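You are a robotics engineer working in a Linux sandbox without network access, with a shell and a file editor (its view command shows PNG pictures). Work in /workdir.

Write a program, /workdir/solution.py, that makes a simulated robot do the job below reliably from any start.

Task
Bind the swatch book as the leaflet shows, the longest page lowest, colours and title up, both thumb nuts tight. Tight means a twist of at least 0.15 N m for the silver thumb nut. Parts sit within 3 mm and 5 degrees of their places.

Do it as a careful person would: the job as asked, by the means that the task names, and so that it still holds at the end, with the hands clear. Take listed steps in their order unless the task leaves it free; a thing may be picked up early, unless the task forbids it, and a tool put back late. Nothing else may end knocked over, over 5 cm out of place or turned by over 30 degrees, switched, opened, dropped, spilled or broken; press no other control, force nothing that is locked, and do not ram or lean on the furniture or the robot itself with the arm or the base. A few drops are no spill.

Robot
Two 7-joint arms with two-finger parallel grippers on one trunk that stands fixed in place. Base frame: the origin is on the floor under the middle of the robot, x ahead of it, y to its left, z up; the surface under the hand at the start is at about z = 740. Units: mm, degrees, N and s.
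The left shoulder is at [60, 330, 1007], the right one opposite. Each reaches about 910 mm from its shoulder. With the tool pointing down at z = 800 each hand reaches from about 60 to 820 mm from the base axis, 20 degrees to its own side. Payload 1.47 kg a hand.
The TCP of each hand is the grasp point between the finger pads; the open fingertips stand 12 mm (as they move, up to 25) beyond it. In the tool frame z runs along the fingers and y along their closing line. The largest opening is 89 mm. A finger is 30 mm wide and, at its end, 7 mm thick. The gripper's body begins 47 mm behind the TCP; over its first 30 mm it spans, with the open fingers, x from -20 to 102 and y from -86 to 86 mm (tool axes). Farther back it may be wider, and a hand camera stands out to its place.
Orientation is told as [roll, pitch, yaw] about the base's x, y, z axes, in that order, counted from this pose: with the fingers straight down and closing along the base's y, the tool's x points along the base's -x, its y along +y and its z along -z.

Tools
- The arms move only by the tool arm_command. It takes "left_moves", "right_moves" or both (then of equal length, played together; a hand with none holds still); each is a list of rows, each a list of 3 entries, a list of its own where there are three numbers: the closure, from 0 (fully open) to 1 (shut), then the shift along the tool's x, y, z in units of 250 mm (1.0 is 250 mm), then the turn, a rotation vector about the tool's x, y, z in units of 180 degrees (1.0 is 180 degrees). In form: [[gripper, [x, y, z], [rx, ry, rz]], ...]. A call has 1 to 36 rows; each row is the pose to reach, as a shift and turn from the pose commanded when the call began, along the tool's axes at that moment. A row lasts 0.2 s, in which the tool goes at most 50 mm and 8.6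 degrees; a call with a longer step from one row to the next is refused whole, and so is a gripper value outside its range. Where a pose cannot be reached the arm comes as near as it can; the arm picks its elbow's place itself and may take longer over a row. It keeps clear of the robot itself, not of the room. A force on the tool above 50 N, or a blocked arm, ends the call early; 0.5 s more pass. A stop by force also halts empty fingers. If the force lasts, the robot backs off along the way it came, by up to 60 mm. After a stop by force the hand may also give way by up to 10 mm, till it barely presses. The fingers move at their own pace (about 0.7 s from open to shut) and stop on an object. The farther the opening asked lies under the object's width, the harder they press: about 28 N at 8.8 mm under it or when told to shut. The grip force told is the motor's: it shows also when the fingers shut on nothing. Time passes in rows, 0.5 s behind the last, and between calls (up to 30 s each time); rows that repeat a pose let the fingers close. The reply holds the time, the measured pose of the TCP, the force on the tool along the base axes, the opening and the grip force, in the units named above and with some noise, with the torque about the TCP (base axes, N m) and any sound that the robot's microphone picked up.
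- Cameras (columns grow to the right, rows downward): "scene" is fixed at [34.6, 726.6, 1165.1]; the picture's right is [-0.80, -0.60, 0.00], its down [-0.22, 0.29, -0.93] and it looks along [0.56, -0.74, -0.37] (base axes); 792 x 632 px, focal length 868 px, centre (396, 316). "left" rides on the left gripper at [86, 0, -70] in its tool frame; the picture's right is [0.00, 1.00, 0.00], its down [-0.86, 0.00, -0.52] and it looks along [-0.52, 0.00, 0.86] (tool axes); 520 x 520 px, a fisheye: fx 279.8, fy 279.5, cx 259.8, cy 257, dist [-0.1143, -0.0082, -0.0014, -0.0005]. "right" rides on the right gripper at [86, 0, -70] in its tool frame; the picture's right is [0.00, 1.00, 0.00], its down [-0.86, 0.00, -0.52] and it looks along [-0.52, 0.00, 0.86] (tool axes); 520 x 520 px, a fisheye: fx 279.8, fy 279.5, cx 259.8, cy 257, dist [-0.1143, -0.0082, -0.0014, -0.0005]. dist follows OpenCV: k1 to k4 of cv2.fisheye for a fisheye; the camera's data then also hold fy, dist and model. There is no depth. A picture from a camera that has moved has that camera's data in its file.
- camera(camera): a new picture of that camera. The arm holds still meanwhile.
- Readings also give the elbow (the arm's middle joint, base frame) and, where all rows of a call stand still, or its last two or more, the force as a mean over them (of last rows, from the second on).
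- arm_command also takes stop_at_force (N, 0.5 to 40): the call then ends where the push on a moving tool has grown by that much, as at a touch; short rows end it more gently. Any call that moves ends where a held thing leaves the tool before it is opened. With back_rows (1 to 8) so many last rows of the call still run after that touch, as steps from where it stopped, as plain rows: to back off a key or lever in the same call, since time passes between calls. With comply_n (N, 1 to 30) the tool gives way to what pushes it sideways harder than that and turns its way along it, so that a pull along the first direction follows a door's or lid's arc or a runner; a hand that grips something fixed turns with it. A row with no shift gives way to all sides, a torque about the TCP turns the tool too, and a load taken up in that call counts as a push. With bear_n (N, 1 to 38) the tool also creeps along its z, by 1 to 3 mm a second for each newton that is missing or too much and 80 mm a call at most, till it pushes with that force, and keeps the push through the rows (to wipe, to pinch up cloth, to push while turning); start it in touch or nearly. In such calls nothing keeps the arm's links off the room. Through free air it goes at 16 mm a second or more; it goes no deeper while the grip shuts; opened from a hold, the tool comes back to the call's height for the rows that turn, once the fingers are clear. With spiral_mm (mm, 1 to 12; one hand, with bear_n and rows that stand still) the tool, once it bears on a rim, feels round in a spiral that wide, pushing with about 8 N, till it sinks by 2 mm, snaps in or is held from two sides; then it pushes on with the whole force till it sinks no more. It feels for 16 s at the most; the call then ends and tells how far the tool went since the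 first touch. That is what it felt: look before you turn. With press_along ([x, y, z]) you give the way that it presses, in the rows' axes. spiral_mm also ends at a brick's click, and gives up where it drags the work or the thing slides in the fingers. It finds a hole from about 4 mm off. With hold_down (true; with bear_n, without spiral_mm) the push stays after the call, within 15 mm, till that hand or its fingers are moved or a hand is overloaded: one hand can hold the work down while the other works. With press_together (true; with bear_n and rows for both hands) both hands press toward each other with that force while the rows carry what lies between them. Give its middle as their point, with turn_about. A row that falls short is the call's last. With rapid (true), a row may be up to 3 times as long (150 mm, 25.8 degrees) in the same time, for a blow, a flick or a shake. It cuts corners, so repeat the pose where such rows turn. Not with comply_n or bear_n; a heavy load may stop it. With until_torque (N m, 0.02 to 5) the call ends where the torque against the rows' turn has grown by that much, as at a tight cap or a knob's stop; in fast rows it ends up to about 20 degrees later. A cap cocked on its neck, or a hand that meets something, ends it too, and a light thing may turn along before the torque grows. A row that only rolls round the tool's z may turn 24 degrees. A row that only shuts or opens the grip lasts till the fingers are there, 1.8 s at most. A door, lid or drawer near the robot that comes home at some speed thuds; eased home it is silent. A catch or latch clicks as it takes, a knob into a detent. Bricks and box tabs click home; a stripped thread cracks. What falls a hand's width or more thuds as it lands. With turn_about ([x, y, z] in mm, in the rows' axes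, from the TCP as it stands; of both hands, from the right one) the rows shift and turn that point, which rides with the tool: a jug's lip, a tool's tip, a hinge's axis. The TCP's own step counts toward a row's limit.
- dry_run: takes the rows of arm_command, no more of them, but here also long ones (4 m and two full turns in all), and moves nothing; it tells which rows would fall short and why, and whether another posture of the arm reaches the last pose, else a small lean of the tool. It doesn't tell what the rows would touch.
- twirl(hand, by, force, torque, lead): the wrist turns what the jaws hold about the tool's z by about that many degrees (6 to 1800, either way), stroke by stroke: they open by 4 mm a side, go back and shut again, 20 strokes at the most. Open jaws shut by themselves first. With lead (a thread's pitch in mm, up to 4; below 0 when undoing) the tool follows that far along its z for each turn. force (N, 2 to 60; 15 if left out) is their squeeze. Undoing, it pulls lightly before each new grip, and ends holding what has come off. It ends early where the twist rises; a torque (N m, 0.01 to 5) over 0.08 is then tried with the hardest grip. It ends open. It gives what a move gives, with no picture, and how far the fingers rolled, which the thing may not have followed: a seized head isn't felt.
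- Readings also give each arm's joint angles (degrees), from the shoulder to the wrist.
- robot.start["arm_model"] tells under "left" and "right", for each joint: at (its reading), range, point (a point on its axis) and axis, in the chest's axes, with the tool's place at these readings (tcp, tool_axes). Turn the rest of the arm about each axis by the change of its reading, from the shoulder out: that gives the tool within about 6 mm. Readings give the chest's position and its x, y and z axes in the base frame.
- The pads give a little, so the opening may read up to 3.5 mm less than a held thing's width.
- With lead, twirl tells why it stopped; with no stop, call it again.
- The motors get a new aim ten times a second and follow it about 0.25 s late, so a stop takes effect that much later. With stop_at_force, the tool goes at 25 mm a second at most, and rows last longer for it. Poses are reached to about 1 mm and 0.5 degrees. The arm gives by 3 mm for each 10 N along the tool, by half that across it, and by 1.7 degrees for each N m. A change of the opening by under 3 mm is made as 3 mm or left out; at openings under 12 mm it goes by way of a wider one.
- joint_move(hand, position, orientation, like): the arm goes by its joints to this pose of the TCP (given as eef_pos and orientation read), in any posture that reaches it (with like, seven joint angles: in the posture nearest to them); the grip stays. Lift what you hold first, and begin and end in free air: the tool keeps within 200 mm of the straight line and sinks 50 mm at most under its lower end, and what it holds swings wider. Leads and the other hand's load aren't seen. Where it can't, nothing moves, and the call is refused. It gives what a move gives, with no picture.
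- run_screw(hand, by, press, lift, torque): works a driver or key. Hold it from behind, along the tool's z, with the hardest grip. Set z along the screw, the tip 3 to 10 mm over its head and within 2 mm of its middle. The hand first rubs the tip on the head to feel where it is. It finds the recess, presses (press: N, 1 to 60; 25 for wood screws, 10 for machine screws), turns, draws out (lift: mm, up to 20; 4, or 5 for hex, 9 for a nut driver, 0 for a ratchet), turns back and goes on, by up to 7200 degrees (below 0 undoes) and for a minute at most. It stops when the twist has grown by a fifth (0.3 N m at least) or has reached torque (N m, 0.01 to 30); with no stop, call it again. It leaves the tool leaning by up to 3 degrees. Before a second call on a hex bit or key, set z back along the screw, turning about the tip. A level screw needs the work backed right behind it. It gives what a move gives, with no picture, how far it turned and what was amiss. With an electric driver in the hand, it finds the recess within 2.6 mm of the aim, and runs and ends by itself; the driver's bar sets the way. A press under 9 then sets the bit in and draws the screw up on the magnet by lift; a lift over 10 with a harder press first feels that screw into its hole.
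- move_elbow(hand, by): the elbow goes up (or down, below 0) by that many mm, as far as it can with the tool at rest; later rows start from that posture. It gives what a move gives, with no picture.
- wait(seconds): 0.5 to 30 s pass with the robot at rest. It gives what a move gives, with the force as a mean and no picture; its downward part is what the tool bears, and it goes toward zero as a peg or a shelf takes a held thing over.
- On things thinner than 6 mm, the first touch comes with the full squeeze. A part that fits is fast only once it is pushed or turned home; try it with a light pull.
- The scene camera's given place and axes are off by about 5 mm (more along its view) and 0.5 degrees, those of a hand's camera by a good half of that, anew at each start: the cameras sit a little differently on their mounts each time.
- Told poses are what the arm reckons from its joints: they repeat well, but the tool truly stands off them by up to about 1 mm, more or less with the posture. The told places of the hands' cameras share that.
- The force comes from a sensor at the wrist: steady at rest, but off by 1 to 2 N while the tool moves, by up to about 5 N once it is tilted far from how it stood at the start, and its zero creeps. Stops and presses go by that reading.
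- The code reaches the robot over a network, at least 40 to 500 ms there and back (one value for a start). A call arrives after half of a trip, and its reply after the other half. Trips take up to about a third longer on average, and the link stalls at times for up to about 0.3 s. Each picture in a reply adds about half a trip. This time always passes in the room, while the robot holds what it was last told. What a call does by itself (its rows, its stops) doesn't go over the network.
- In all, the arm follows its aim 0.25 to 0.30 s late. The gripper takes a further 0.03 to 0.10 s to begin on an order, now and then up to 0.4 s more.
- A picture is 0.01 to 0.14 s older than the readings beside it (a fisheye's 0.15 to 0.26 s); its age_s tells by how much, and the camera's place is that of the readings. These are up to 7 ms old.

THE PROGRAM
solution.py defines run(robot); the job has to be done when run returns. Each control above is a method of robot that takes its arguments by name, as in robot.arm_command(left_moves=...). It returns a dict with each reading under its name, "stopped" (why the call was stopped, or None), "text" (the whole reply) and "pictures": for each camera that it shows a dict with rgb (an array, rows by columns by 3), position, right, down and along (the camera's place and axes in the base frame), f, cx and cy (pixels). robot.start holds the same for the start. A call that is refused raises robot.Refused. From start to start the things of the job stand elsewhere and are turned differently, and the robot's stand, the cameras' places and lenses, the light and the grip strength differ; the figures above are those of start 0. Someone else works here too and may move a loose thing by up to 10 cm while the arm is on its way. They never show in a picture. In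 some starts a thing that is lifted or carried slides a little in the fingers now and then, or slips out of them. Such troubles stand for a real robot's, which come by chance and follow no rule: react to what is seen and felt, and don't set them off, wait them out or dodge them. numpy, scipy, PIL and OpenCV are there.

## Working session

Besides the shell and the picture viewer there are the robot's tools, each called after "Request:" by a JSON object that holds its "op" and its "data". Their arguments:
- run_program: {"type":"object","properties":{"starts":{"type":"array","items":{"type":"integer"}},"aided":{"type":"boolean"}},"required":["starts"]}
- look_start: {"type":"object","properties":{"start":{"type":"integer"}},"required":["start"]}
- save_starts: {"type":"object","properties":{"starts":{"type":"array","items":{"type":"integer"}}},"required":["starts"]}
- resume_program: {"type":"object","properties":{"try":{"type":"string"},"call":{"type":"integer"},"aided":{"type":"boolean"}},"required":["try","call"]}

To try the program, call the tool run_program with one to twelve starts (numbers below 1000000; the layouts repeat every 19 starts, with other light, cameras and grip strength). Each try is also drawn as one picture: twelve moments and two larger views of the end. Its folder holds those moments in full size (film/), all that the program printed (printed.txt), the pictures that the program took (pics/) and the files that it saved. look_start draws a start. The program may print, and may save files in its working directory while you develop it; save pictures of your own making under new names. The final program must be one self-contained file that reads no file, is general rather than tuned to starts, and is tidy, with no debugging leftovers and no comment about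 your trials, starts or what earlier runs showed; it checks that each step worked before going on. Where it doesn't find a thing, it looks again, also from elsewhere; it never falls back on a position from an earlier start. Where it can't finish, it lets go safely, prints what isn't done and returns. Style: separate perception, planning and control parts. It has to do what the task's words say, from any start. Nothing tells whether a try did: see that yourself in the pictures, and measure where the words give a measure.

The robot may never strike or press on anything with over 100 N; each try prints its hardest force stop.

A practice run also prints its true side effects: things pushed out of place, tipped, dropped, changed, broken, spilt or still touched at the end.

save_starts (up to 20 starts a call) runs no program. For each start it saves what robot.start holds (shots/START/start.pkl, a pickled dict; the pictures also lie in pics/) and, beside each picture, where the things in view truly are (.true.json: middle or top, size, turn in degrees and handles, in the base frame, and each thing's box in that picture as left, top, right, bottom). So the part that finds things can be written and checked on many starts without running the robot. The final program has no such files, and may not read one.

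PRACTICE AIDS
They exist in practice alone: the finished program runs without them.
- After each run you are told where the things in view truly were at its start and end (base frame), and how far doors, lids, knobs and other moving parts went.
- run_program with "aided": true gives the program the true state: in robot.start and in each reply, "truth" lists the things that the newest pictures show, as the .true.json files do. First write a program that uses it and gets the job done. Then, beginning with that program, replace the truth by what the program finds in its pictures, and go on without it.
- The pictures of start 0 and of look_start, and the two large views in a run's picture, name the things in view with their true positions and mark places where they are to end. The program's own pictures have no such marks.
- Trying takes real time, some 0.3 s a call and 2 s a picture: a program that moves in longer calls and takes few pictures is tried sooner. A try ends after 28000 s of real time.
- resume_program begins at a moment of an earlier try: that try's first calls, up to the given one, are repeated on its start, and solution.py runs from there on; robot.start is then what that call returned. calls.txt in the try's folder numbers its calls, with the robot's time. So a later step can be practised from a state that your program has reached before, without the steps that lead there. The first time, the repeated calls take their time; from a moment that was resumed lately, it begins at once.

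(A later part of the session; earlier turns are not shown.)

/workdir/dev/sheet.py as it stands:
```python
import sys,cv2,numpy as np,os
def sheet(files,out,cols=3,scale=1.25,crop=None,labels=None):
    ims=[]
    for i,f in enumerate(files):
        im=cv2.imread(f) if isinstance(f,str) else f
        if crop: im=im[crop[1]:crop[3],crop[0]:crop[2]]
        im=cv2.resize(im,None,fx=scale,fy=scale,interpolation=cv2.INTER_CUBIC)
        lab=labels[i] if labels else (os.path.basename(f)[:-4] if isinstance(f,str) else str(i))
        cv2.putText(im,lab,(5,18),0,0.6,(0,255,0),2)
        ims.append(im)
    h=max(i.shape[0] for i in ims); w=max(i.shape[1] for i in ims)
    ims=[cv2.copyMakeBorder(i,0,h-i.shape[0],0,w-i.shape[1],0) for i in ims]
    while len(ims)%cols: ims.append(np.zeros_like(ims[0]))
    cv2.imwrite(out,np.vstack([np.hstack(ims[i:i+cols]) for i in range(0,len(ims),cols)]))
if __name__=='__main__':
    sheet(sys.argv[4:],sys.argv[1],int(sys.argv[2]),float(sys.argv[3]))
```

```bash
cd /workdir/dev && cat p3_control.py
```

```text
# ======================================================================================
# Control: one arm
# ======================================================================================

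class Setback(Exception):
    """A step didn't work; it may be tried again after a new look."""


@dataclass
class Load:
    """A part in the jaws: its pose in the tool's frame, and the pose that it was taken from."""
    part: Part
    held: Pose
    origin: Pose


class Arm:
    """An arm with its gripper and its camera."""

    def __init__(self, robot, hand):
        self.robot, self.hand = robot, hand
        side = 1 if hand == "left" else -1
        self.reach = Reach(np.array(robot.start["chest position"]) + robot.start["arm_model"][hand]["point"][0], side)
        self.correction = Pose()
        self.opening = MAX_OPENING
        self.load = None
        self.note(robot.start)

    def note(self, reply):
        """Takes in the readings of a reply, and returns why its call was stopped."""
        angles = reply[f"{self.hand}_orientation"]
        self.tool = Pose(Rotation.from_euler("xyz", angles, degrees=True).as_matrix() @ DOWN, reply[f"{self.hand}_eef_pos"])
        self.width, self.joints = reply[f"{self.hand}_width"], reply[f"{self.hand}_joint angles"]
        self.force = np.array(reply[f"{self.hand}_force"], float)
        return reply["stopped"]

    def play(self, poses, **options):
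        """Passes through tool poses; returns why it stopped early, if it did."""
        closure, start = 1 - self.opening / MAX_OPENING, self.tool
        for first in range(0, len(poses), 20):
            steps = [start.inv() @ pose for pose in poses[first:first + 20]]
            rows = [[closure, (step.t / 250).tolist(), (Rotation.from_matrix(step.R).as_rotvec() / np.pi).tolist()]
                    for step in steps]
            stopped = self.note(self.robot.arm_command(**{f"{self.hand}_moves": rows}, **options))
            if stopped:
                return stopped
            start = start @ steps[-1]
        return None

    def path_to(self, target, step):
        """The way to a pose on which the wrist doesn't run into its stop."""
        reach = self.reach
        roughly = (reach.side * (reach.winding(target) - 180 - self.joints[6])
                   + reach.bearing(target.t) - reach.bearing(self.tool.t))
        change = wrapped(yaw_of(target) - yaw_of(self.tool))
        if abs(change) > 10:
            change += 360 * round((roughly - change) / 360)
        return path(self.tool, target, change, step)

    def error(self, target):
        return np.linalg.norm(target.t - self.tool.t), np.degrees(Rotation.from_matrix(target.R.T @ self.tool.R).magnitude())

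    def move(self, target, step=40.0):
        stopped = self.play(self.path_to(target, step))
        self.check_load()
        if stopped:
            raise Setback(f"the {self.hand} arm was {stopped}")
        if max(self.error(target)) > 8:
            raise Setback(f"the {self.hand} arm fell short")

    def settle(self, target):
        """The arm goes in steps of about 1 mm and half a degree; this finds the step nearest to a pose."""
        for _ in range(5):
            miss, yaw = target.t - self.tool.t, wrapped(yaw_of(target) - yaw_of(self.tool))
            if np.linalg.norm(miss[:2]) < 0.6 and abs(miss[2]) < 0.7 and abs(yaw) < 0.35:
                break
            self.play([Pose(turn(Z, 0.7 * yaw * (abs(yaw) >= 0.35)) @ self.tool.R, self.tool.t + 0.7 * miss)])
        self.check_load()

    def feel(self, shift, force=3.5, step=1.5):
        """Shifts slowly; returns whether it touched something on the way."""
        stopped = self.play(path(self.tool, self.tool.moved(shift), 0.0, step), stop_at_force=force)
        self.check_load()
        return bool(stopped)

    def lowest(self, tool):
        boxes = gripper_boxes(tool, self.width) + ([self.load.part.box(tool @ self.load.held)] if self.load else [])
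        return min(box.points()[:, 2].min() for box in boxes)

    def raised(self, tool):
        """The pose from which a tool pose is approached and to which it is left, clear of all parts."""
        return self.reach.leaned(tool.moved(max(CARRY_Z - self.lowest(tool), 0) * Z))[0]

    def rise(self):
        if self.lowest(self.tool) < CARRY_Z - 3:
            self.move(self.raised(self.tool), 12.0)

    def travel(self, target):
        """Goes up, over and down to a pose."""
        self.rise()
        over = self.raised(target)
        sag = max(CARRY_Z - 4 - min(map(self.lowest, self.path_to(over, 40.0))), 0)
        if sag > 0:
            self.move(self.reach.leaned(self.tool.moved(sag * Z))[0])
            self.move(self.reach.leaned(over.moved(sag * Z))[0], 30.0)
        self.move(over, 30.0 if self.load else 45.0)
        if max(self.error(target)) > 2:
            self.move(target, 10.0)

    def set_jaws(self, opening):
        self.opening = float(np.clip(opening, 0, MAX_OPENING))
        self.play([self.tool])

    def check_load(self):
        if self.load and abs(self.width - self.load.part.width) > 4.5:
            name, self.load = self.load.part.name, None
            raise Setback(f"the {name} isn't in the fingers")

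    def take(self, part, pose, grip):
        """Pinches a part from above and lifts it. The fingertips sink as they shut, so the hand first
        feels how deep they can go."""
        opening = min(part.width + FINGER_ROOM, MAX_OPENING)
        sink = finger_reach(part.width) - finger_reach(opening) + 0.4
        self.rise()
        self.set_jaws(opening)
        self.travel(grip @ Pose(t=-22 * Z))
        self.settle(grip @ Pose(t=-22 * Z))
        self.feel((22 + sink) * grip.R[:, 2])
        if sink - (grip.inv() @ self.tool.t)[2] > (7.0 if part is NUT else 4.5):
            raise Setback(f"the fingers met something beside the {part.name}")
        self.play([self.tool.moved(-sink * grip.R[:, 2])])
        self.set_jaws(part.width - 10)
        self.load = Load(part, self.tool.inv() @ pose, pose)
        self.check_load()
        self.rise()

    def let_go(self):
        """Opens the jaws a little and draws the hand out; returns where the part was."""
        load, self.load = self.load, None
        self.set_jaws(load.part.width + 9)
        pose = self.tool @ load.held
        self.rise()
        return pose

    def put_down(self, tool):
        """Lowers the load till it or the fingers touch down, and lets go."""
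        self.travel(tool.moved(20 * Z))
        self.feel(-35 * Z)
        return self.let_go()

    def look(self):
        self.play([self.tool])
        picture = self.robot.camera(camera=self.hand)["pictures"][self.hand]
        return View(picture, self.correction, gripper_boxes(self.tool, self.width))

    def look_from(self, tool, opening=MAX_OPENING):
        self.rise()
        self.opening = opening
        self.travel(tool)
        return self.look()

    def park(self):
        home = self.reach.wound(self.reach.shoulder + (300, 70 * self.reach.side, -70), 110)
        if self.error(home)[0] > 20:
            self.rise()
            self.move(home)

    def straighten(self):
        """Brings the arm, high over the table, into a posture with the elbow up."""
        tool = self.reach.wound(self.reach.shoulder + (450, -100 * self.reach.side, -40), 150)
        self.rise()
        if self.tool.t[2] < tool.t[2] - 50:
            self.play(self.path_to(self.reach.leaned(self.tool.at_height(tool.t[2] - 50))[0], 40.0))
        self.note(self.robot.joint_move(hand=self.hand, position=tool.t.tolist(), orientation=[0.0, 0.0, wrapped(yaw_of(tool))],
                                        like=[12.0, 5.0, 0.0, 110.0, 0.0, 65.0, -30.0]))


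# ======================================================================================
# Control: looking
# ======================================================================================

class Scout:
    """Carries the hand cameras about and keeps the model of the bench up to date."""

    def __init__(self, arms, bench):
        self.arms, self.bench = arms, bench
        self.book_heights = {}

    def engage(self, arm):
        """Clears the other arm out of this one's way."""
        for other in self.arms:
            if other is not arm:
                other.park()
        return arm

    def nearest_arm(self, point):
        return self.engage(min(self.arms, key=lambda arm: np.linalg.norm(arm.reach.shoulder - point)))

    def overviews(self, attempt):
        """A picture of each half of the board, from another place at each attempt."""
        ahead, rise, winding = ((0, 230, 180), (-70, 200, 60), (60, 260, 150), (-90, 300, 300))[attempt % 4]
        views = []
        for arm in self.arms:
            point = self.bench.board @ (-190 * arm.reach.side, ahead, 0)
            views.append(arm.look_from(arm.reach.viewpoint(point, rise, winding)))
        return views

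    def survey(self):
        """Finds the board, the plates with the rails under them, and the nuts that are plain to see."""
        bench, board = self.bench, None
        for attempt in range(5):
            views = self.overviews(attempt)
            board = board or search_board(views, bench.board)
            if board is None:
                continue
            bench.board = board
            for plate in [BACK] + LEAVES:
                fit = None if plate in bench.plates else search_plate(views, plate, board, (860, 440))
                if fit:
                    bench.plates[plate] = fit.pose.levelled()
            if len(bench.plates) == len(LEAVES) + 1:
                spots = nut_candidates(views, board.moved(NUT.thickness * Z), (760, 340), 2)
                bench.nuts = [Pose(t=point) for score, point in spots if score > 1.15]
                bench.rails = {leaf: bench.plates[leaf].at_height(BOARD_Z + RAIL_HEIGHT) for leaf in LEAVES}
                return
        raise Setback("not found: " + ", ".join(plate.name for plate in [BACK] + LEAVES if plate not in bench.plates))

    def calibrate(self, arm):
        """Finds how the arm's camera sits on its mount, from several views of one page."""
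        reach = self.engage(arm).reach
        page = min(PAGES, key=lambda page: abs(np.linalg.norm(self.bench.plates[page].t - reach.shoulder) - 450))
        arm.correction = Pose()
        pose = self.locate(arm, page)
        views = []
        for rise, winding, lean in ((150, 110, 0), (65, 45, 0), (60, 110, 22), (50, 180, -22), (65, 240, 0), (50, 300, 0)):
            tool = reach.wound(pose.t + rise * Z, winding)
            views.append(arm.look_from(reach.leaned(tool.turned(turn(tool.R[:, 1], lean), pose.t), pose.t)[0]))
        correction, pose, agreement = fit_camera_mount(views, page, pose)
        if agreement < 0.75:
            raise Setback(f"the views of the {page.name} don't agree")
        arm.correction, self.bench.plates[page] = correction, pose

    def over(self, arm, pose, rise):
        """The tool pose above a plate with the camera at one of its ends."""
        tools = [upright_tool(pose.t + rise * Z, pose.yaw + half_turn) for half_turn in (0, 180)]
        return arm.reach.leaned(min(tools, key=lambda tool: abs(arm.reach.winding(tool) - 140)), pose.t)[0]

    def search(self, arm, plate):
        """Looks for a plate that isn't where it was: first nearby, then all over the board."""
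        last = self.bench.plates[plate]
        fit = search_plate([arm.look_from(arm.reach.viewpoint(last.t, 190, 150))], plate, last.levelled(), (420, 420))
        for attempt in range(4):
            fit = fit or search_plate(self.overviews(attempt), plate, self.bench.board, (900, 500))
        if fit is None:
            raise Setback(f"the {plate.name} wasn't found")
        self.bench.plates[plate] = fit.pose

    def locate(self, arm, plate, keep_view=False):
        """The pose of a plate, from close above it."""
        for _ in range(4):
            guess = self.bench.plates[plate]
            view = self.engage(arm).look_from(self.over(arm, guess, 60))
            fit = best_plate_fit([view], plate, guess, FREE, 8)
            if fit is None:
                self.search(arm, plate)
                continue
            self.bench.plates[plate] = fit.pose
            if np.linalg.norm(fit.pose.t - guess.t) < 20:
                return (fit.pose, view) if keep_view else fit.pose
        raise Setback(f"the {plate.name} can't be made out")

    def locate_book(self, arm, top):
        """Finds the topmost plate of the book, and the back under it."""
        bench = self.bench
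        pose, view = self.locate(arm, top, keep_view=True)
        guess = (pose if top is BACK else pose @ seat(top).inv()).levelled()
        cover = bench.stack(guess) + ([] if top is BACK else [top.box(pose)])
        fit = fit_plate([view], BACK, guess, (5, 5, 1, 0.3, 0.3, 3), 2, cover)
        if fit.outline > 0.6:
            bench.plates[BACK] = fit.pose.levelled()
            self.book_heights.setdefault(arm, fit.pose.t[2])
        return pose, view

    def sight_load(self, arm, post=None):
        """Measures, in the same pictures, how the load sits in the hand and where the book lies."""
        bench, load = self.bench, arm.load
        guess = bench.book.at_height(self.book_heights[arm])
        views, tools = [], []
        for place in ((12, -22, 0), (12, 26, 0)) if post is None else ((0, -25, 0), (0, 0, 0)):
            if post is None:
                toward = guess.R[:, 0] @ (guess @ load.held.inv()).R[:, 0]
                tool = guess @ Pose(t=(-place[0] * np.sign(toward), *place[1:])) @ load.held.inv()
                tool = Pose(upright_tool(tool.t, yaw_of(tool)).R, tool.t)
            else:
                tool = arm.reach.wound(guess @ (nut_seat(post).t + place), TWIRL_WINDING)
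            arm.travel(arm.raised(tool.at_height(BOARD_Z)))
            views.append(arm.look())
            tools.append(arm.tool)
        load.held = tools[-1].inv() @ self.fit_load(views[-1], load.part, tools[-1] @ load.held)
        for view, tool in zip(views, tools):
            view.blockers.append(load.part.box(tool @ load.held, 2.0))
        fit = fit_plate(views, BACK, guess, (5, 5, 0.3, 0.1, 0.1, 3), 3, bench.stack(guess))
        if fit.outline < 0.6 or max(fit.doubt[:2]) > 0.4:
            raise Setback("the book isn't where it was")
        bench.plates[BACK] = fit.pose.levelled()

    @staticmethod
    def fit_load(view, part, guess):
        if part is NUT:
            fit = fit_nut([view], guess, (3, 3, 0.5, 3, 3, 3), 3)
        else:
            fit = fit_plate([view], part, guess, FREE, 8)
        if (fit.marks if part in (NUT, COVER) else fit.outline) < 0.7:
            raise Setback(f"the {part.name} can't be made out in the fingers")
        return fit.pose

    def examine_nut(self, arm, near):
        """The pose of the nut near a point, from two or three sides, or None."""
        views = []
        for rise, winding in ((100, 110), (80, 40), (80, 230)):
            tool = arm.reach.viewpoint(near, rise, winding)
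            views.append(arm.look_from(arm.reach.leaned(tool.moved(-0.5 * rise * tool.R[:, 0] * (winding == 110)), near)[0]))
            fit = best_nut_fit(views, near, 18) if len(views) > 1 else None
            if fit and (len(views) == 3 or (fit.pose.tilt < 6 and fit.outline > 0.8)):
                if fit.pose.tilt < 6:
                    fit = fit_nut(views, fit.pose.levelled(), (3, 3, 3, 0.1, 0.1, 0.1))
                return fit.pose
        return None

    def find_nuts(self, count):
        """Searches the board till it knows of so many loose nuts."""
        bench = self.bench
        for attempt in range(1, 5):
            if len(bench.nuts) >= count:
                return
            area = bench.board.moved(NUT.thickness * Z)
            spots = [point for _, point in nut_candidates(self.overviews(attempt), area, (840, 440), 10)]
            spots = [point for point in spots if not (bench.on_book(point) and self.by_post(point))
                     and all(np.linalg.norm((point - nut.t)[:2]) > 25 for nut in bench.nuts)]
            for point in spots[:3]:
                pose = self.examine_nut(self.nearest_arm(point), point) if len(bench.nuts) < count else None
                if pose and not self.by_post(pose.t):
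                    bench.nuts.append(pose)
        if not bench.nuts:
            raise Setback("no loose thumb nut was found")

    def by_post(self, point):
        return min(np.linalg.norm((self.bench.book @ hole - point)[:2]) for hole in BACK.holes()) < 22

    def nut_height(self, view, post):
        """How far the nut on a post stands above its seat; None if there is no nut on that post."""
        target = self.bench.book @ nut_seat(post)
        fits = [fit_nut([view], target.moved(z * Z), (0.5, 0.5, 3, 0.5, 0.5, 0.5)) for z in (0, 3, 6)]
        fit = max(fits, key=lambda fit: fit.outline)
        return fit.pose.t[2] - target.t[2] if fit.outline > 0.7 else None


# ======================================================================================
# The job
# ======================================================================================

TWIRL_WINDING = 315.0  # keeps the turning hand's camera on the side away from the holding hand
TIGHT = 0.25  # N m


class Unfinished(Exception):
    pass


class Binder:
    def __init__(self, robot):
        self.robot = robot
        self.arms = [Arm(robot, "left"), Arm(robot, "right")]
        self.reaches = [arm.reach for arm in self.arms]
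        self.bench = Bench()
        self.scout = Scout(self.arms, self.bench)
        self.todo = []

    def bind(self):
        steps = [("find the parts", self.prepare), ("bring the book into reach", self.fetch_book)]
        steps += [(f"thread the {leaf.name}", lambda leaf=leaf: self.thread(leaf)) for leaf in LEAVES]
        steps += [(f"tighten the {arm.hand} thumb nut", lambda post=post: self.fasten(post)) for post, arm in enumerate(self.arms)]
        steps += [("put the book back in its place", self.return_book)]
        for done, (name, step) in enumerate(steps):
            if not self.attempt(name, step):
                print("Not done: " + "; ".join(name for name, _ in steps[done:]))
                break
        else:
            print("The swatch book is bound.")
        self.attempt("clear the hands", self.clear_hands)

    def attempt(self, name, step, tries=8):
        """Repeats a step till it tells that it is done, with the hands freed after each setback."""
        for _ in range(tries):
            try:
                if step():
                    return True
            except (Setback, self.robot.Refused) as trouble:
                print(f"To {name}: {trouble}")
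                self.recover()
        return False

    def recover(self):
        for arm in self.arms:
            for remedy in (self.lay_aside, Arm.straighten):
                try:
                    remedy(arm)
                except (Setback, self.robot.Refused) as trouble:
                    print(f"While recovering: {trouble}")

    def clear_hands(self):
        for arm in self.arms:
            self.lay_aside(arm)
            arm.park()
        return True

    def prepare(self):
        for arm in self.arms:
            arm.straighten()
        self.scout.survey()
        for arm in self.arms:
            self.scout.calibrate(arm)
        self.home = None
        return True

    def pick(self, arm, part, pose):
        arm.take(part, pose, plan_grip(arm.reach, self.bench, part, pose)[0])

    def lay_aside(self, arm, taker=None):
        """Puts the arm's load, if it has one, where it or another arm can take it anew."""
        load = arm.load
        if load is None:
            return
        spot = plan_rest([arm.reach, (taker or arm).reach], self.bench, load.part, load.origin)
        pose = arm.put_down(plan_release(arm.reach, load.part, load.held, spot)).levelled().at_height(spot.t[2])
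        if load.part is NUT:
            self.bench.nuts.append(pose)
        else:
            self.bench.plates[load.part] = pose

    def move_book(self, target):
        arm = self.scout.nearest_arm(self.bench.book.t)
        self.scout.locate_book(arm, ([BACK] + self.bench.bound)[-1])
        self.pick(arm, BACK, self.bench.book)
        self.bench.plates[BACK] = arm.put_down(plan_release(arm.reach, BACK, arm.load.held, target)).levelled().at_height(target.t[2])
        for leaf in self.bench.bound:
            self.bench.plates[leaf] = self.bench.book @ seat(leaf)
        self.scout.locate_book(arm, ([BACK] + self.bench.bound)[-1])

    def fetch_book(self):
        if not book_in_reach(self.reaches, self.bench.book):
            self.home = self.home or self.bench.book
            place = plan_work_place(self.reaches, self.bench)
            if place is None:
                raise Setback("there is no room for the book in reach of both arms")
            self.move_book(place)
            return False
        for arm in self.arms:
            self.scout.locate_book(arm, BACK)
        return len(self.scout.book_heights) == len(self.arms)

    def return_book(self):
        if self.home and np.linalg.norm(self.home.t - self.bench.book.t) > 5:
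            self.move_book(self.home)
            return False
        return True

    def thread(self, leaf):
        """One try at getting a leaf over the posts and down on the stack."""
        bench, scout = self.bench, self.scout
        arm = scout.nearest_arm(bench.plates[leaf].t)
        self.pick(arm, leaf, scout.locate(arm, leaf))
        if angle_between(arm.tool.R[:, 2], -Z) < 25 and angle_between(arm.load.held.R[:, 2], -Z) < 7:
            scout.sight_load(arm)
        if angle_between(arm.load.held.R[:, 2], -Z) >= 7:
            self.lay_aside(arm)
            return False

        def tool_at(rise):
            place = bench.book @ seat(leaf).moved(rise * Z)
            tool = place @ arm.load.held.inv()
            return arm.reach.leaned(tool, place @ leaf.holes().mean(0), place.R[:, 0])[0]

        clear = POST_HEIGHT - seat(leaf).t[2] + leaf.thickness
        tool = tool_at(clear + 4)
        arm.travel(tool)
        arm.settle(tool)
        arm.feel(-(clear + 6) * Z, 3.0, 1.2)
        if (bench.book.inv() @ arm.tool @ arm.load.held @ leaf.holes())[:, 2].max() - leaf.thickness > POST_HEIGHT - 3:
            raise Setback(f"the {leaf.name} stands on a post")
        arm.let_go()
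        bench.plates[leaf] = bench.book @ seat(leaf)
        if not is_seated(leaf, scout.locate_book(arm, leaf)[0], bench.book):
            raise Setback(f"the {leaf.name} doesn't lie on the stack")
        bench.bound.append(leaf)
        return True

    def fasten(self, post):
        """One try at getting a nut on a post, and tight."""
        bench, scout = self.bench, self.scout
        arm, holder = self.arms[post], self.arms[1 - post]
        if scout.nut_height(scout.locate_book(arm, COVER)[1], post) is None:
            if not self.fetch_nut(arm, 2 - post):
                return False
            self.start_nut(arm, post)
        else:
            arm.set_jaws(NUT.width + 10)
            arm.travel(arm.reach.wound((bench.book @ nut_seat(post) @ pinch(NUT, 8.0)).t, TWIRL_WINDING))
        self.hold_book(holder)
        tight = self.run_down(arm)
        arm.rise()
        holder.rise()
        height = scout.nut_height(scout.locate_book(arm, COVER)[1], post)
        if not tight or height is None or height > 1.5:
            raise Setback("the nut isn't down and tight")
        return True

    def fetch_nut(self, arm, needed):
        """Takes a nut; returns whether it is now square in this arm's jaws."""
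        bench, scout = self.bench, self.scout
        scout.find_nuts(needed)
        nut = min(bench.nuts, key=lambda nut: np.linalg.norm(nut.t - arm.reach.shoulder))
        bench.nuts.remove(nut)
        upright = arm.reach.stretch(upright_tool(nut.t + 30 * Z, 0)) <= MAX_STRETCH
        taker = scout.engage(arm) if upright else scout.nearest_arm(nut.t)
        pose = scout.examine_nut(taker, nut.t)
        if pose is None:
            raise Setback("the nut isn't where it was")
        self.pick(taker, NUT, pose)
        if taker is arm and angle_between(arm.load.held.R[:, 2], -Z) < 2:
            return True
        self.lay_aside(taker, arm)
        return False

    def start_nut(self, arm, post):
        """Slips the nut in the jaws over the tip of a post."""
        self.scout.sight_load(arm, post)
        held, top = arm.load.held, self.bench.book @ (BACK.holes()[post] + POST_HEIGHT * Z)
        tool = arm.reach.wound(top, TWIRL_WINDING)
        tool = tool.moved(top + 3 * Z - tool @ held @ (-NUT.thickness * Z))
        arm.travel(tool)
        arm.settle(tool)
        arm.feel(-(POST_TIP + 8) * Z, 3.0, 1.0)
        sunk = top[2] - (arm.tool @ held @ (-NUT.thickness * Z))[2]
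        if sunk < POST_TIP / 2:
            raise Setback("the nut stands on the post")

    def hold_book(self, arm):
        tool = plan_hold(arm.reach, self.bench.book)
        arm.set_jaws(0)
        arm.travel(tool.moved(15 * Z))
        if not arm.feel(-25 * Z):
            raise Setback("the holding hand missed the book")
        arm.play([arm.tool] * 5, bear_n=12, press_along=(-Z @ arm.tool.R).tolist(), hold_down=True)

    def run_down(self, arm):
        """Turns the nut under the hand down its thread; returns whether it came tight."""
        arm.load, start = None, arm.tool
        for _ in range(24):
            stopped = arm.note(self.robot.twirl(hand=arm.hand, by=130, force=15, torque=TIGHT, lead=NUT_PITCH))
            arm.opening = arm.width
            if stopped and "torque" in stopped:
                return True
            arm.move(start.at_height(arm.tool.t[2]))
        return False


def run(robot):
    Binder(robot).bind()
```

```bash
cd /workdir/dev && cat p1_perception.py && cat rp.py
```

```text
# ======================================================================================
# Perception: pictures
# ======================================================================================

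HUES = {"blue": 247.0, "teal": 205.0, "orange": 60.0, "pink": 10.0}

# The title in the middle of the cover, 1 mm to a character, with the spine at the top.
TITLE = np.float32([[".:+#".index(ink) for ink in line] for line in reversed([
    "..................................................................",
    ".............:++...................................+#:............",
    ".............+#+:.........................+#+.....:##+............",
    "............:++::........................:+++.....+++:............",
    "...:+:......++++:........................++::....:+++:............",
    "...+#:......+++:.........................++::....:#++.............",
    "....:......:##+:.......:................:##+:..:.:#+:....::...:...",
    "..:++:+++#+:#####:....++..+::++:++.:###+####++##++#+##::###:.##:..",
    "..:#+:####+:#+++#:...:#+..++:++:#++++++.:+:.:+++++#+#+:++++::##...",
    "..:#+:##++::##+++....+##:.+++#+:+##+::+.:+..:+...+#++::+#+::+##+..",
    "..:#++#+++++#+##:...:+:+++##+##+:.++:+++##+:+#+:+##:+++##::+++##:.",
    "..:####::####++##:..+++#####+:#+..:##+##:+#########:+#######+###:.",
    "...::::..::.:..::.....:+:................................:...:+:..",
    "..................................................................",
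])])


def camera_pose(picture):
    axes = np.array([picture["right"], picture["down"], picture["along"]], float).T
    left, _, right = np.linalg.svd(axes)
    return Pose(left @ right, picture["position"])


def look_map(rgb, look):
    """A picture that is high where a surface of that look is."""
    red, green, blue = np.moveaxis(rgb, -1, 0)
    light, redness, yellowness = (red + green + blue) / 3, red - green, (red + green) / 2 - blue
    if look in HUES:
        c, s = np.cos(np.radians(HUES[look])), np.sin(np.radians(HUES[look]))
        return np.maximum(c * redness + s * yellowness - 0.7 * np.abs(c * yellowness - s * redness), 0)
    if look == "black":
        # Where it shines it is as light as the board, but still a little redder.
        return 2 * np.clip(redness, -10, 10) - light - np.maximum(np.hypot(redness, yellowness) - 15, 0)
    return {"wood": 0.5 * light + 0.7 * yellowness, "board": -light, "light": light}[look]


class View:
    """One picture of a hand camera, with the boxes that stand in front of it."""

    def __init__(self, picture, correction=Pose(), blockers=()):
        self.told = camera_pose(picture)
        self.pose = self.told @ correction
        self.rgb = np.asarray(picture["rgb"], np.float32)
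        self.focal = np.array([picture["f"], picture["fy"]], float)
        self.centre = np.array([picture["cx"], picture["cy"]], float)
        self.distortion = np.array(picture["dist"], float)
        self.blockers = list(blockers)
        self._maps = {}

    def map(self, look):
        if look not in self._maps:
            self._maps[look] = look_map(self.rgb, look).astype(np.float32)
        return self._maps[look]

    def project(self, points, pose=None):
        pose = pose or self.pose
        q = (points - pose.t) @ pose.R
        radial = np.maximum(np.hypot(q[..., 0], q[..., 1]), 1e-9)
        angle = np.minimum(np.arctan2(radial, q[..., 2]), 1.4)
        bent = angle * np.polyval([*self.distortion[::-1], 1.0], angle ** 2)
        return q[..., :2] * (bent / radial)[..., None] * self.focal + self.centre

    def sees(self, points, blockers=()):
        seen = np.linalg.norm(self.project(points) - self.centre, axis=-1) < 0.475 * len(self.rgb)
        for box in [*self.blockers, *blockers]:
            seen &= ~box.hides(self.pose.t, points)
        return seen

    def values(self, look, points):
        return sample(self.map(look), self.project(points))

    def pixels_per_mm(self, point):
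        return self.focal[0] / np.linalg.norm(point - self.pose.t)


def sample(image, pixels):
    pixels = pixels.astype(np.float32)
    return cv2.remap(image, pixels[..., 0], pixels[..., 1], cv2.INTER_CUBIC, borderMode=cv2.BORDER_REPLICATE)


def grid(pose, length, width, step):
    """Points over a rectangle in the pose's xy plane; columns run along x, rows along y."""
    x, y = np.meshgrid(np.arange(-length / 2, length / 2 + 1e-6, step), np.arange(-width / 2, width / 2 + 1e-6, step))
    return pose @ np.stack([x, y, np.zeros_like(x)], -1)


def pattern_scores(view, pattern, step, pose, reach):
    """How well a pattern of light in the pose's plane fits when shifted by up to `reach` (x, y) mm."""
    size = (np.array(pattern.shape[::-1]) - 1 + 2 * np.ceil(np.asarray(reach) / step)) * step
    return cv2.matchTemplate(view.values("light", grid(pose, *size, step)), pattern, cv2.TM_CCOEFF_NORMED)


def best_shift(scores, step):
    """The highest score, and its shift from the middle of the scores in mm."""
    row, column = np.unravel_index(np.argmax(scores[1:-1, 1:-1]), np.array(scores.shape) - 2)
    near = scores[row:row + 3, column:column + 3]
    cell = np.array([column + parabola_top(*near[1]), row + parabola_top(*near[:, 1])]) + 1
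    return float(near[1, 1]), np.append(cell - (np.array(scores.shape[::-1]) - 1) / 2, 0.0) * step


def parabola_top(before, top, after):
    return np.clip(0.5 * (before - after) / np.minimum(before - 2 * top + after, -1e-6), -1, 1)


# ======================================================================================
# Perception: fitting a part's edges to pictures
# ======================================================================================

@dataclass
class Contour:
    """Edge points of a part in its own frame. `sign` is 1 where the look map falls outwards, 0 where
    it may go either way; `group` tells the outline (0) from holes (1)."""
    points: np.ndarray
    normals: np.ndarray
    sign: np.ndarray
    group: np.ndarray

    def only(self, keep):
        return Contour(self.points[keep], self.normals[keep], self.sign[keep], self.group[keep])

    def tangents(self):
        return np.cross(Z, self.normals)


def circle(count):
    angles = (np.arange(count) + 0.5) * 2 * np.pi / count
    return np.stack([np.cos(angles), np.sin(angles), np.zeros(count)], -1)


def plate_contour(plate, eye):
    """The edges of a plate that tell its place, for an eye given in the plate's frame."""
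    points, normals = [], []
    margin = 0.2 if plate in PAGES else 0.0  # a page's colour stops just short of its rim
    for normal, out, span in ((X, plate.length, plate.width), (Y, plate.width, plate.length)):
        free = span / 2 - plate.corner - 1
        along = np.linspace(-free, free, int(np.clip(free, 12, 60)))[:, None] * np.cross(Z, normal)
        for side in (-1, 1):
            points.append(side * normal * (out / 2 - margin) + along)
            normals.append(np.tile(side * normal, (len(along), 1)))
    outline = sum(map(len, points))
    if plate in LEAVES:
        for hole in plate.holes():
            points.append(hole + HOLE_RADIUS * circle(16))
            normals.append(-circle(16))
    points, normals = np.vstack(points), np.vstack(normals)
    group = (np.arange(len(points)) >= outline).astype(int)
    sign = np.ones(len(points))
    if plate is COVER:
        # Its side faces are black like its top, so its edge is where the side face ends.
        side_seen = ((eye - points) * normals).sum(-1) > 0
        points[side_seen & (group == 0), 2] = -plate.thickness
        sign[group == 1] = 0
    return Contour(points, normals, sign, group)


@dataclass
class Matches:
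    """Edges found in one view, each across its contour point's line in the picture."""
    view: View
    points: np.ndarray
    pixels: np.ndarray
    across: np.ndarray
    weights: np.ndarray
    group: np.ndarray

    def misses(self, pose, camera=None):
        return ((self.view.project(pose @ self.points, camera) - self.pixels) * self.across).sum(-1)


def match_edges(view, look, contour, tangents, pose, reach, weakest):
    """Looks for an edge within `reach` pixels of each contour point."""
    at = view.project(pose @ contour.points)
    along = unit(view.project(pose @ (contour.points + 0.1 * tangents)) - at)
    across = np.stack([-along[:, 1], along[:, 0]], -1)
    outward = view.project(pose @ (contour.points + 0.1 * contour.normals)) - at
    across *= np.where((across * outward).sum(-1) < 0, -1.0, 1.0)[:, None]
    offsets = np.arange(-np.ceil(reach) - 3, np.ceil(reach) + 3.1, 0.5)
    line = at[:, None] + offsets[:, None] * across[:, None]
    spread = np.where(contour.group == 0, 1.0, 0.4)[:, None, None] * along[:, None]
    profile = np.mean([sample(view.map(look), line + k * spread) for k in (-2, -1, 0, 1, 2)], 0)
    fall = -2 * gaussian_filter1d(profile, 1.4, axis=1, order=1, mode="nearest")
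    fall = np.where(contour.sign[:, None] == 0, np.abs(fall), fall * contour.sign[:, None])
    peak = (fall >= np.roll(fall, 1, 1)) & (fall > np.roll(fall, -1, 1)) & (np.abs(offsets) <= reach)
    best = np.argmax(np.where(peak, fall * (1 - 0.5 * (offsets / reach) ** 2), -1), 1).clip(1, len(offsets) - 2)
    rows = np.arange(len(at))
    fraction = parabola_top(fall[rows, best - 1], fall[rows, best], fall[rows, best + 1])
    weights = np.where(peak[rows, best], np.clip(fall[rows, best] / weakest - 0.5, 0, 1), 0)
    return Matches(view, contour.points, at + (offsets[best] + 0.5 * fraction)[:, None] * across, across,
                   weights, contour.group)


def match_title(view, pose, reach):
    """Finds each third of the cover's title, and tells it as strong edges to all four sides."""
    found = []
    ways = np.tile([[1.0, 0.0], [-1.0, 0.0], [0.0, 1.0], [0.0, -1.0]], (6, 1))
    for k, third in enumerate(np.hsplit(cv2.resize(TITLE, None, fx=2, fy=2), 3)):
        middle = np.array([(k - 1) * TITLE.shape[1] / 3, 0.0, 0.0])
        if view.sees(pose @ middle):
            score, shift = best_shift(pattern_scores(view, third, 0.5, pose @ Pose(t=middle), [reach + 1] * 2), 0.5)
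            same = np.ones((len(ways), 1))
            found.append(Matches(view, same * middle, same * view.project(pose @ (middle + shift)), ways,
                                 same[:, 0] * np.clip(5 * score - 2.5, 0, 1), same[:, 0] * 2))
    return found


def match_plate(view, plate, pose, reach, blockers=()):
    contour = plate_contour(plate, pose.inv() @ view.pose.t)
    contour = contour.only(view.sees(pose @ contour.points, blockers))
    found = match_title(view, pose, reach) if plate is COVER else []
    if len(contour.points) >= 8 and (plate is not COVER or reach <= 2):  # the cover's edges are faint
        found.append(match_edges(view, plate.look, contour, contour.tangents(), pose,
                                 max(reach * view.pixels_per_mm(pose.t), 2.0), 2.0 if plate is COVER else 6.0))
    return found


def match_nut(view, pose, reach, blockers=()):
    """The rim and the bore of the face of a nut that is turned towards the view."""
    if angle_between(pose.R[:, 2], view.pose.t - pose.t) > 70:
        return []
    rim, bore = circle(40), circle(20)
    group = np.repeat([0, 1], [len(rim), len(bore)])
    contour = Contour(np.vstack([NUT_FACE_RADIUS * rim, NUT_BORE * bore]), np.vstack([rim, -bore]), 1.0 * group, group)
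    contour = contour.only(view.sees(pose @ contour.points, blockers))
    if len(contour.points) < 8:
        return []
    return [match_edges(view, "light", contour, contour.tangents(), pose,
                        max(reach * view.pixels_per_mm(pose.t), 2.0), 4.0)]


def robust_solve(misses, weights, start, sigma, scale, rounds=3):
    """Gauss-Newton on pixel misses, with Cauchy weights and a prior that holds the unknowns near zero."""
    x, sigma = np.array(start, float), np.asarray(sigma, float)
    for _ in range(rounds):
        miss = misses(x)
        jacobian = np.stack([(misses(x + 1e-3 * e) - miss) * 1e3 for e in np.eye(len(x))], -1)
        w = weights / (1 + (miss / scale) ** 2) / max(scale, 0.7) ** 2
        normal = jacobian.T @ (w[:, None] * jacobian) + np.diag(sigma ** -2.0)
        x -= np.linalg.solve(normal, jacobian.T @ (w * miss) + x / sigma ** 2)
    return x, np.sqrt(np.diag(np.linalg.inv(normal)))


@dataclass
class Fit:
    """A fitted pose, the shares of the outline and of the marks (holes or title) that were found, the
    number of contour points in sight, and the uncertainty of each coordinate."""
    pose: Pose
    outline: float
    marks: float
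    count: int
    doubt: np.ndarray


def fit_edges(views, match, guess, sigma, first_reach):
    """Moves a guessed pose onto the edges that match(view, pose, reach) finds, with an ever shorter reach."""
    x = np.zeros(7)
    for reach in [r for r in (12, 8, 5, 5, 3, 2) if r <= first_reach] + [1.2, 0.8, 0.6]:
        found = [m for view in views for m in match(view, guess.nudged(x), reach)]
        if not found:
            return Fit(guess, 0.0, 0.0, 0, np.full(6, np.inf))

        def misses(x):
            # The last unknown is the blur's spread of all edges.
            return np.concatenate([m.misses(guess.nudged(x)) + x[6] for m in found])

        weights = np.concatenate([m.weights for m in found])
        x, doubt = robust_solve(misses, weights, x, [*sigma, 0.25], max(0.5, 0.6 * reach))
    hit = weights * (np.abs(misses(x)) < 0.9)
    group = np.concatenate([m.group for m in found])
    shares = [float(hit[group == g].mean()) if (group == g).any() else 0.0 for g in (0, group.max())]
    return Fit(guess.nudged(x), *shares, len(hit), doubt[:6])


FREE = (20, 20, 10, 8, 8, 10)


def fit_plate(views, plate, guess, sigma=FREE, reach=5.0, blockers=()):
    if plate is COVER:  # too narrow for its roll to show
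        sigma = np.minimum(sigma, (np.inf, np.inf, np.inf, 1.0, np.inf, np.inf))
    return fit_edges(views, lambda view, pose, r: match_plate(view, plate, pose, r, blockers), guess, sigma, reach)


def fit_nut(views, guess, sigma, reach=2.0):
    return fit_edges(views, match_nut, guess, sigma, reach)


def fit_camera_mount(views, plate, guess):
    """The correction of a hand camera's told pose that makes all views of a lying plate agree.

    Returns it with the plate's pose and the smallest share of edges that a view then finds."""
    x = np.zeros(13)
    sigma = [20, 20, 10, 3, 3, 10, 5, 5, 5, 1, 1, 1, 0.25]
    for reach in (8, 5, 3, 2, 1.2, 0.8, 0.8):
        for view in views:
            view.pose = view.told @ Pose().nudged(x[6:12])
        found = [m for view in views for m in match_plate(view, plate, guess.nudged(x), reach)]

        def misses(x):
            pose, correction = guess.nudged(x), Pose().nudged(x[6:12])
            return [m.misses(pose, m.view.told @ correction) + x[12] for m in found]

        weights = np.concatenate([m.weights for m in found])
        x, _ = robust_solve(lambda x: np.concatenate(misses(x)), weights, x, sigma, max(0.7, 0.6 * reach))
    agreement = min(np.mean(m.weights * (np.abs(miss) < 1.5)) for m, miss in zip(found, misses(x)))
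    return Pose().nudged(x[6:12]), guess.nudged(x), float(agreement)


# ======================================================================================
# Perception: searching for parts
# ======================================================================================

def merged_values(views, look, points):
    """The look at each point, from the nearest view that sees it; neutral where none does."""
    values, nearest = np.full(points.shape[:2], np.nan, np.float32), np.full(points.shape[:2], np.inf)
    for view in views:
        distance = np.where(view.sees(points), np.linalg.norm(points - view.pose.t, axis=-1), np.inf)
        values = np.where(distance < nearest, view.values(look, points), values)
        nearest = np.minimum(nearest, distance)
    seen = np.isfinite(nearest)
    return np.where(seen, values, np.median(values[seen]) if seen.any() else 0.0).astype(np.float32)


def peaks(scores, apart, count):
    """Rows and columns of the highest scores that lie some cells apart."""
    tops = np.argwhere(scores >= cv2.dilate(scores, np.ones((2 * apart + 1,) * 2, np.uint8)))
    return [tuple(top) for top in tops[np.argsort(-scores[tuple(tops.T)])[:count]]]


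def plate_scores(values, plate, yaw, step):
    """How well a plate with that yaw fits at each cell of a top view."""
    def mean(image, where):
        return cv2.filter2D(image, -1, np.float32(where / where.sum()), borderType=cv2.BORDER_REPLICATE)

    span = 2 * step * np.ceil(np.hypot(plate.length, plate.width) / 2 / step + 4)
    x, y, _ = np.moveaxis(np.abs(grid(Pose(turn(Z, -yaw)), span, span, step)), -1, 0)
    beyond = np.maximum(x - plate.length / 2, y - plate.width / 2) / step
    if plate is COVER:  # a light bar in an even, dark face
        face, title = beyond < -0.8, (x < TITLE.shape[1] / 2 - 2) & (y < 4)
        level = mean(values, face)
        return (mean(values, title) - level) / (np.sqrt(np.abs(mean(values ** 2, face) - level ** 2)) + 0.1 * level + 3)
    return mean(values, (beyond < 0) & (beyond > -5)) - mean(values, (beyond > 0) & (beyond < 3))


def plate_candidates(views, plate, area, size, count=3):
    """Level poses, within a rectangle of that size in the area's plane, where the plate may lie."""
    step, yaws = (4.0, np.arange(-30, 31, 1.5)) if plate is BOARD else (2.5, np.arange(0, 180, 4))
    points = grid(area, *size, step)
    values = merged_values(views, "light" if plate is COVER else plate.look, points)
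    scores = np.stack([plate_scores(values, plate, yaw, step) for yaw in yaws])
    return [Pose(area.R @ turn(Z, yaws[scores[:, row, column].argmax()]), points[row, column])
            for row, column in peaks(scores.max(0), 8, count)]


def has_colour(views, plate, pose):
    """Whether a page's face shows its own hue, or the face of another plate none of the pages' hues."""
    points = grid(pose, plate.length - 10, plate.width - 10, 3.0)
    hues = np.hstack([[view.values(look, points)[view.sees(points)] for look in HUES] for view in views])
    if not hues.size:
        return False
    if plate in PAGES:
        return np.mean((hues.argmax(0) == list(HUES).index(plate.look)) & (hues.max(0) > 20)) > 0.7
    return np.mean(hues.max(0) > 85) < 0.1


def post_contrast(views, pose):
    """How much the back's posts stand out from what lies beside them, if it has this pose."""
    contrasts = []
    for view, foot in product(views, BACK.holes()):
        line = pose @ (foot + np.linspace(0.15, 0.9, 8)[:, None] * POST_HEIGHT * Z)
        aside = 2 * POST_RADIUS * unit(np.cross(view.pose.t - line[0], Z))
        left, middle, right = sample(view.rgb, view.project(np.stack([line - aside, line, line + aside])))
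        if view.sees(line).all():
            contrasts.append(np.minimum(*(np.linalg.norm(middle - side, axis=-1) for side in (left, right))).mean())
    return float(np.mean(contrasts)) if contrasts else 0.0


def best_plate_fit(views, plate, guess, sigma, reach):
    """The better fit near a guess, either way round; None if the plate isn't there."""
    def merit(fit):
        marks = post_contrast(views, fit.pose) / 200 if plate is BACK else fit.marks / (1 if plate is COVER else 3)
        return fit.outline + marks

    fits = [fit_plate(views, plate, guess @ Pose(turn(Z, half_turn)), sigma, reach) for half_turn in (0, 180)]
    fits = [fit for fit in fits if fit.count > 40 and (fit.marks if plate is COVER else fit.outline) > 0.68
            and has_colour(views, plate, fit.pose)]
    return max(fits, key=merit, default=None)


def nut_pattern(radius):
    """A nut's face at 1 mm to a cell: light, with a dark bore, on a darker ground."""
    distance = np.linalg.norm(grid(Pose(), 2 * radius, 2 * radius, 1.0), axis=-1)
    return (np.clip(distance - NUT_BORE + 0.5, 0, 1) - 0.5 * np.clip(distance - NUT.width / 2 + 0.5, 0, 1)).astype(np.float32)


def nut_candidates(views, area, size, count):
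    """Points of the area's plane where a nut may be, likeliest first."""
    points = grid(area, *size, 1.0)
    scores = np.zeros(points.shape[:2], np.float32)
    for view in views:
        seen = cv2.resize(view.sees(points[::4, ::4]).astype(np.uint8), scores.shape[::-1])
        whole, bore = (pattern_scores(view, nut_pattern(radius), 1.0, area, np.array(size) / 2) for radius in (16, 8))
        scores = np.maximum(scores, (whole + 0.5 * bore) * cv2.erode(seen, np.ones((25, 25), np.uint8)))
    return [(float(scores[cell]), points[cell]) for cell in peaks(scores, 20, count)]


def best_nut_fit(views, near, reach):
    """The nut near a point, upright or tilted; None if there is none."""
    pattern, guesses = nut_pattern(14), []
    leans = [(0, 0)] + list(product((20, 40, 55, 70, 88), range(0, 360, 30)))
    for (tilt, way), ground in product(leans, (TABLE_Z, TABLE_Z + 4, BOARD_Z)):
        R = turn(Z, way) @ turn(Y, tilt)
        height = ground + NUT.thickness * R[2, 2] + NUT.width / 2 * np.sin(np.radians(tilt))
        for ahead in np.arange(-reach, reach + 1, 6.0) if tilt else (0.0,):
            plane = Pose(R, near + ahead * turn(Z, way)[:, 0]).at_height(height)
            facing = [v for v in views if angle_between(R[:, 2], v.pose.t - plane.t) < 65 and v.sees(plane.t)]
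            if facing:
                scores = sum(pattern_scores(v, pattern, 1.0, plane, (4 if tilt else reach, reach)) for v in facing)
                score, shift = best_shift(scores / (len(facing) + 0.3), 1.0)
                guesses.append((score, plane @ Pose(t=shift)))
    guesses.sort(key=lambda guess: -guess[0])
    fits = [fit_nut(views, guess, (5, 5, 5, 20, 20, 20)) for _, guess in guesses[:4]]
    return max((fit for fit in fits if fit.marks > 0.7 and fit.outline > 0.55),
               key=lambda fit: (fit.outline + fit.marks) * fit.count ** 0.25, default=None)


def search_plate(views, plate, area, size):
    """The plate anywhere in a rectangle of that size round the area's origin, or None."""
    fits = []
    for z in (BOARD_Z + plate.thickness,) + (() if plate is BACK else (BOARD_Z + RAIL_HEIGHT + plate.thickness,)):
        for guess in plate_candidates(views, plate, area.at_height(z), size):
            view = min(views, key=lambda v: np.linalg.norm(v.pose.t - guess.t) + 1e3 * (not v.sees(guess.t)))
            fits.append(best_plate_fit([view], plate, guess, (20, 20, 4, 4, 2, 10), 8))
    return max(filter(None, fits), key=lambda fit: fit.outline + fit.marks, default=None)


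def search_board(views, area):
    guess = plate_candidates(views, BOARD, area, (1300, 760), 1)[0]
    shares = [fit_plate([view], BOARD, guess, (30, 30, 4, 0.5, 0.5, 5), 12).outline for view in views]
    return guess if np.mean(shares) > 0.75 else None
import sys; sys.path.insert(0,'/workdir/dev')
exec(''.join(open(f'/workdir/dev/{f}.py').read() for f in ('p0_geometry','p1_perception','p2_planning','p3_control')))
from sheet import sheet
import pickle,time,re,glob
np.set_printoptions(precision=2,suppress=True,linewidth=170)
def bgr(x): return np.ascontiguousarray(x[...,::-1])
def p6(p): return np.r_[p.t,Rotation.from_matrix(p.R).as_rotvec(degrees=True)]
class Run:
    def __init__(s,name):
        s.dir=glob.glob(f'/workdir/runs/{name}*')[0]; s.pics=pickle.load(open(s.dir+'/pics.pkl','rb')); s.lines=open(s.dir+'/log.txt').read().split('\n')
        s.corr={'left':Pose(),'right':Pose()}; s.state={}; s.after={}; last={}; h=None; k=None
        for l in s.lines:
            m=re.match(r'#\d+ t\S+ ([lr]) .* pos (\[.*?\]) rpy (\[.*?\]) w (\S+)',l)
            if m: last[m[1]]=(Pose(Rotation.from_euler('xyz',eval(m[3]),degrees=True).as_matrix()@DOWN,eval(m[2])),float(m[4]))
            m=re.match(r'#\d+ PIC (\d+) (\w+)',l)
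            if m: h=m[2]; k=int(m[1]); s.state[k]=last.get(h[0]); s.after[k]=[]
            if l.startswith('   =') and k is not None: s.after[k].append(l)
            m=re.match(r'   = fit_camera_mount<\w+ (\[.*?\]) (\[.*?\])',l)
            if m: s.corr[h]=Pose(turn(np.array(eval(m[2])),1.0),eval(m[1]))
    def view(s,k):
        n,h,who,p,T=s.pics[k]; return View(p,s.corr[h],gripper_boxes(*s.state[k]))
    def where(s,text): return [k for k in s.after if any(text in l for l in s.after[k])]
    def pose(s,k,text):
        l=[l for l in s.after[k] if text in l][0]; m=re.search(r'(\[.*?\]) yaw (\S+)',l); return Pose(turn(Z,float(m[2])),eval(m[1]))
    def img(s,k): return bgr(s.pics[k][3]['rgb'])
def draw(im,view,pts,col=(0,255,0),k=1):
    for q in view.project(pts): cv2.circle(im,(int((q[0]+.5)*k*16-8),int((q[1]+.5)*k*16-8)),12,col,-1,16,4)
def overlay(view,part,pose,k=2,crop=None):
    im=cv2.resize(bgr(view.rgb.astype(np.uint8)),None,fx=k,fy=k,interpolation=cv2.INTER_CUBIC)
    if part is NUT: pts=pose@np.vstack([circle(24)*NUT_FACE_RADIUS,circle(10)*NUT_BORE])
    else: pts=pose@plate_contour(part,pose.inv()@view.pose.t).points[::2]
    seen=view.sees(pts); draw(im,view,pts[seen],(0,255,0),k); draw(im,view,pts[~seen],(0,0,255),k)
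    if crop: c=view.project(pose.t)*k; im=cv2.getRectSubPix(im,(crop[0]*k,crop[1]*k),tuple(map(float,c)))
    return im
```

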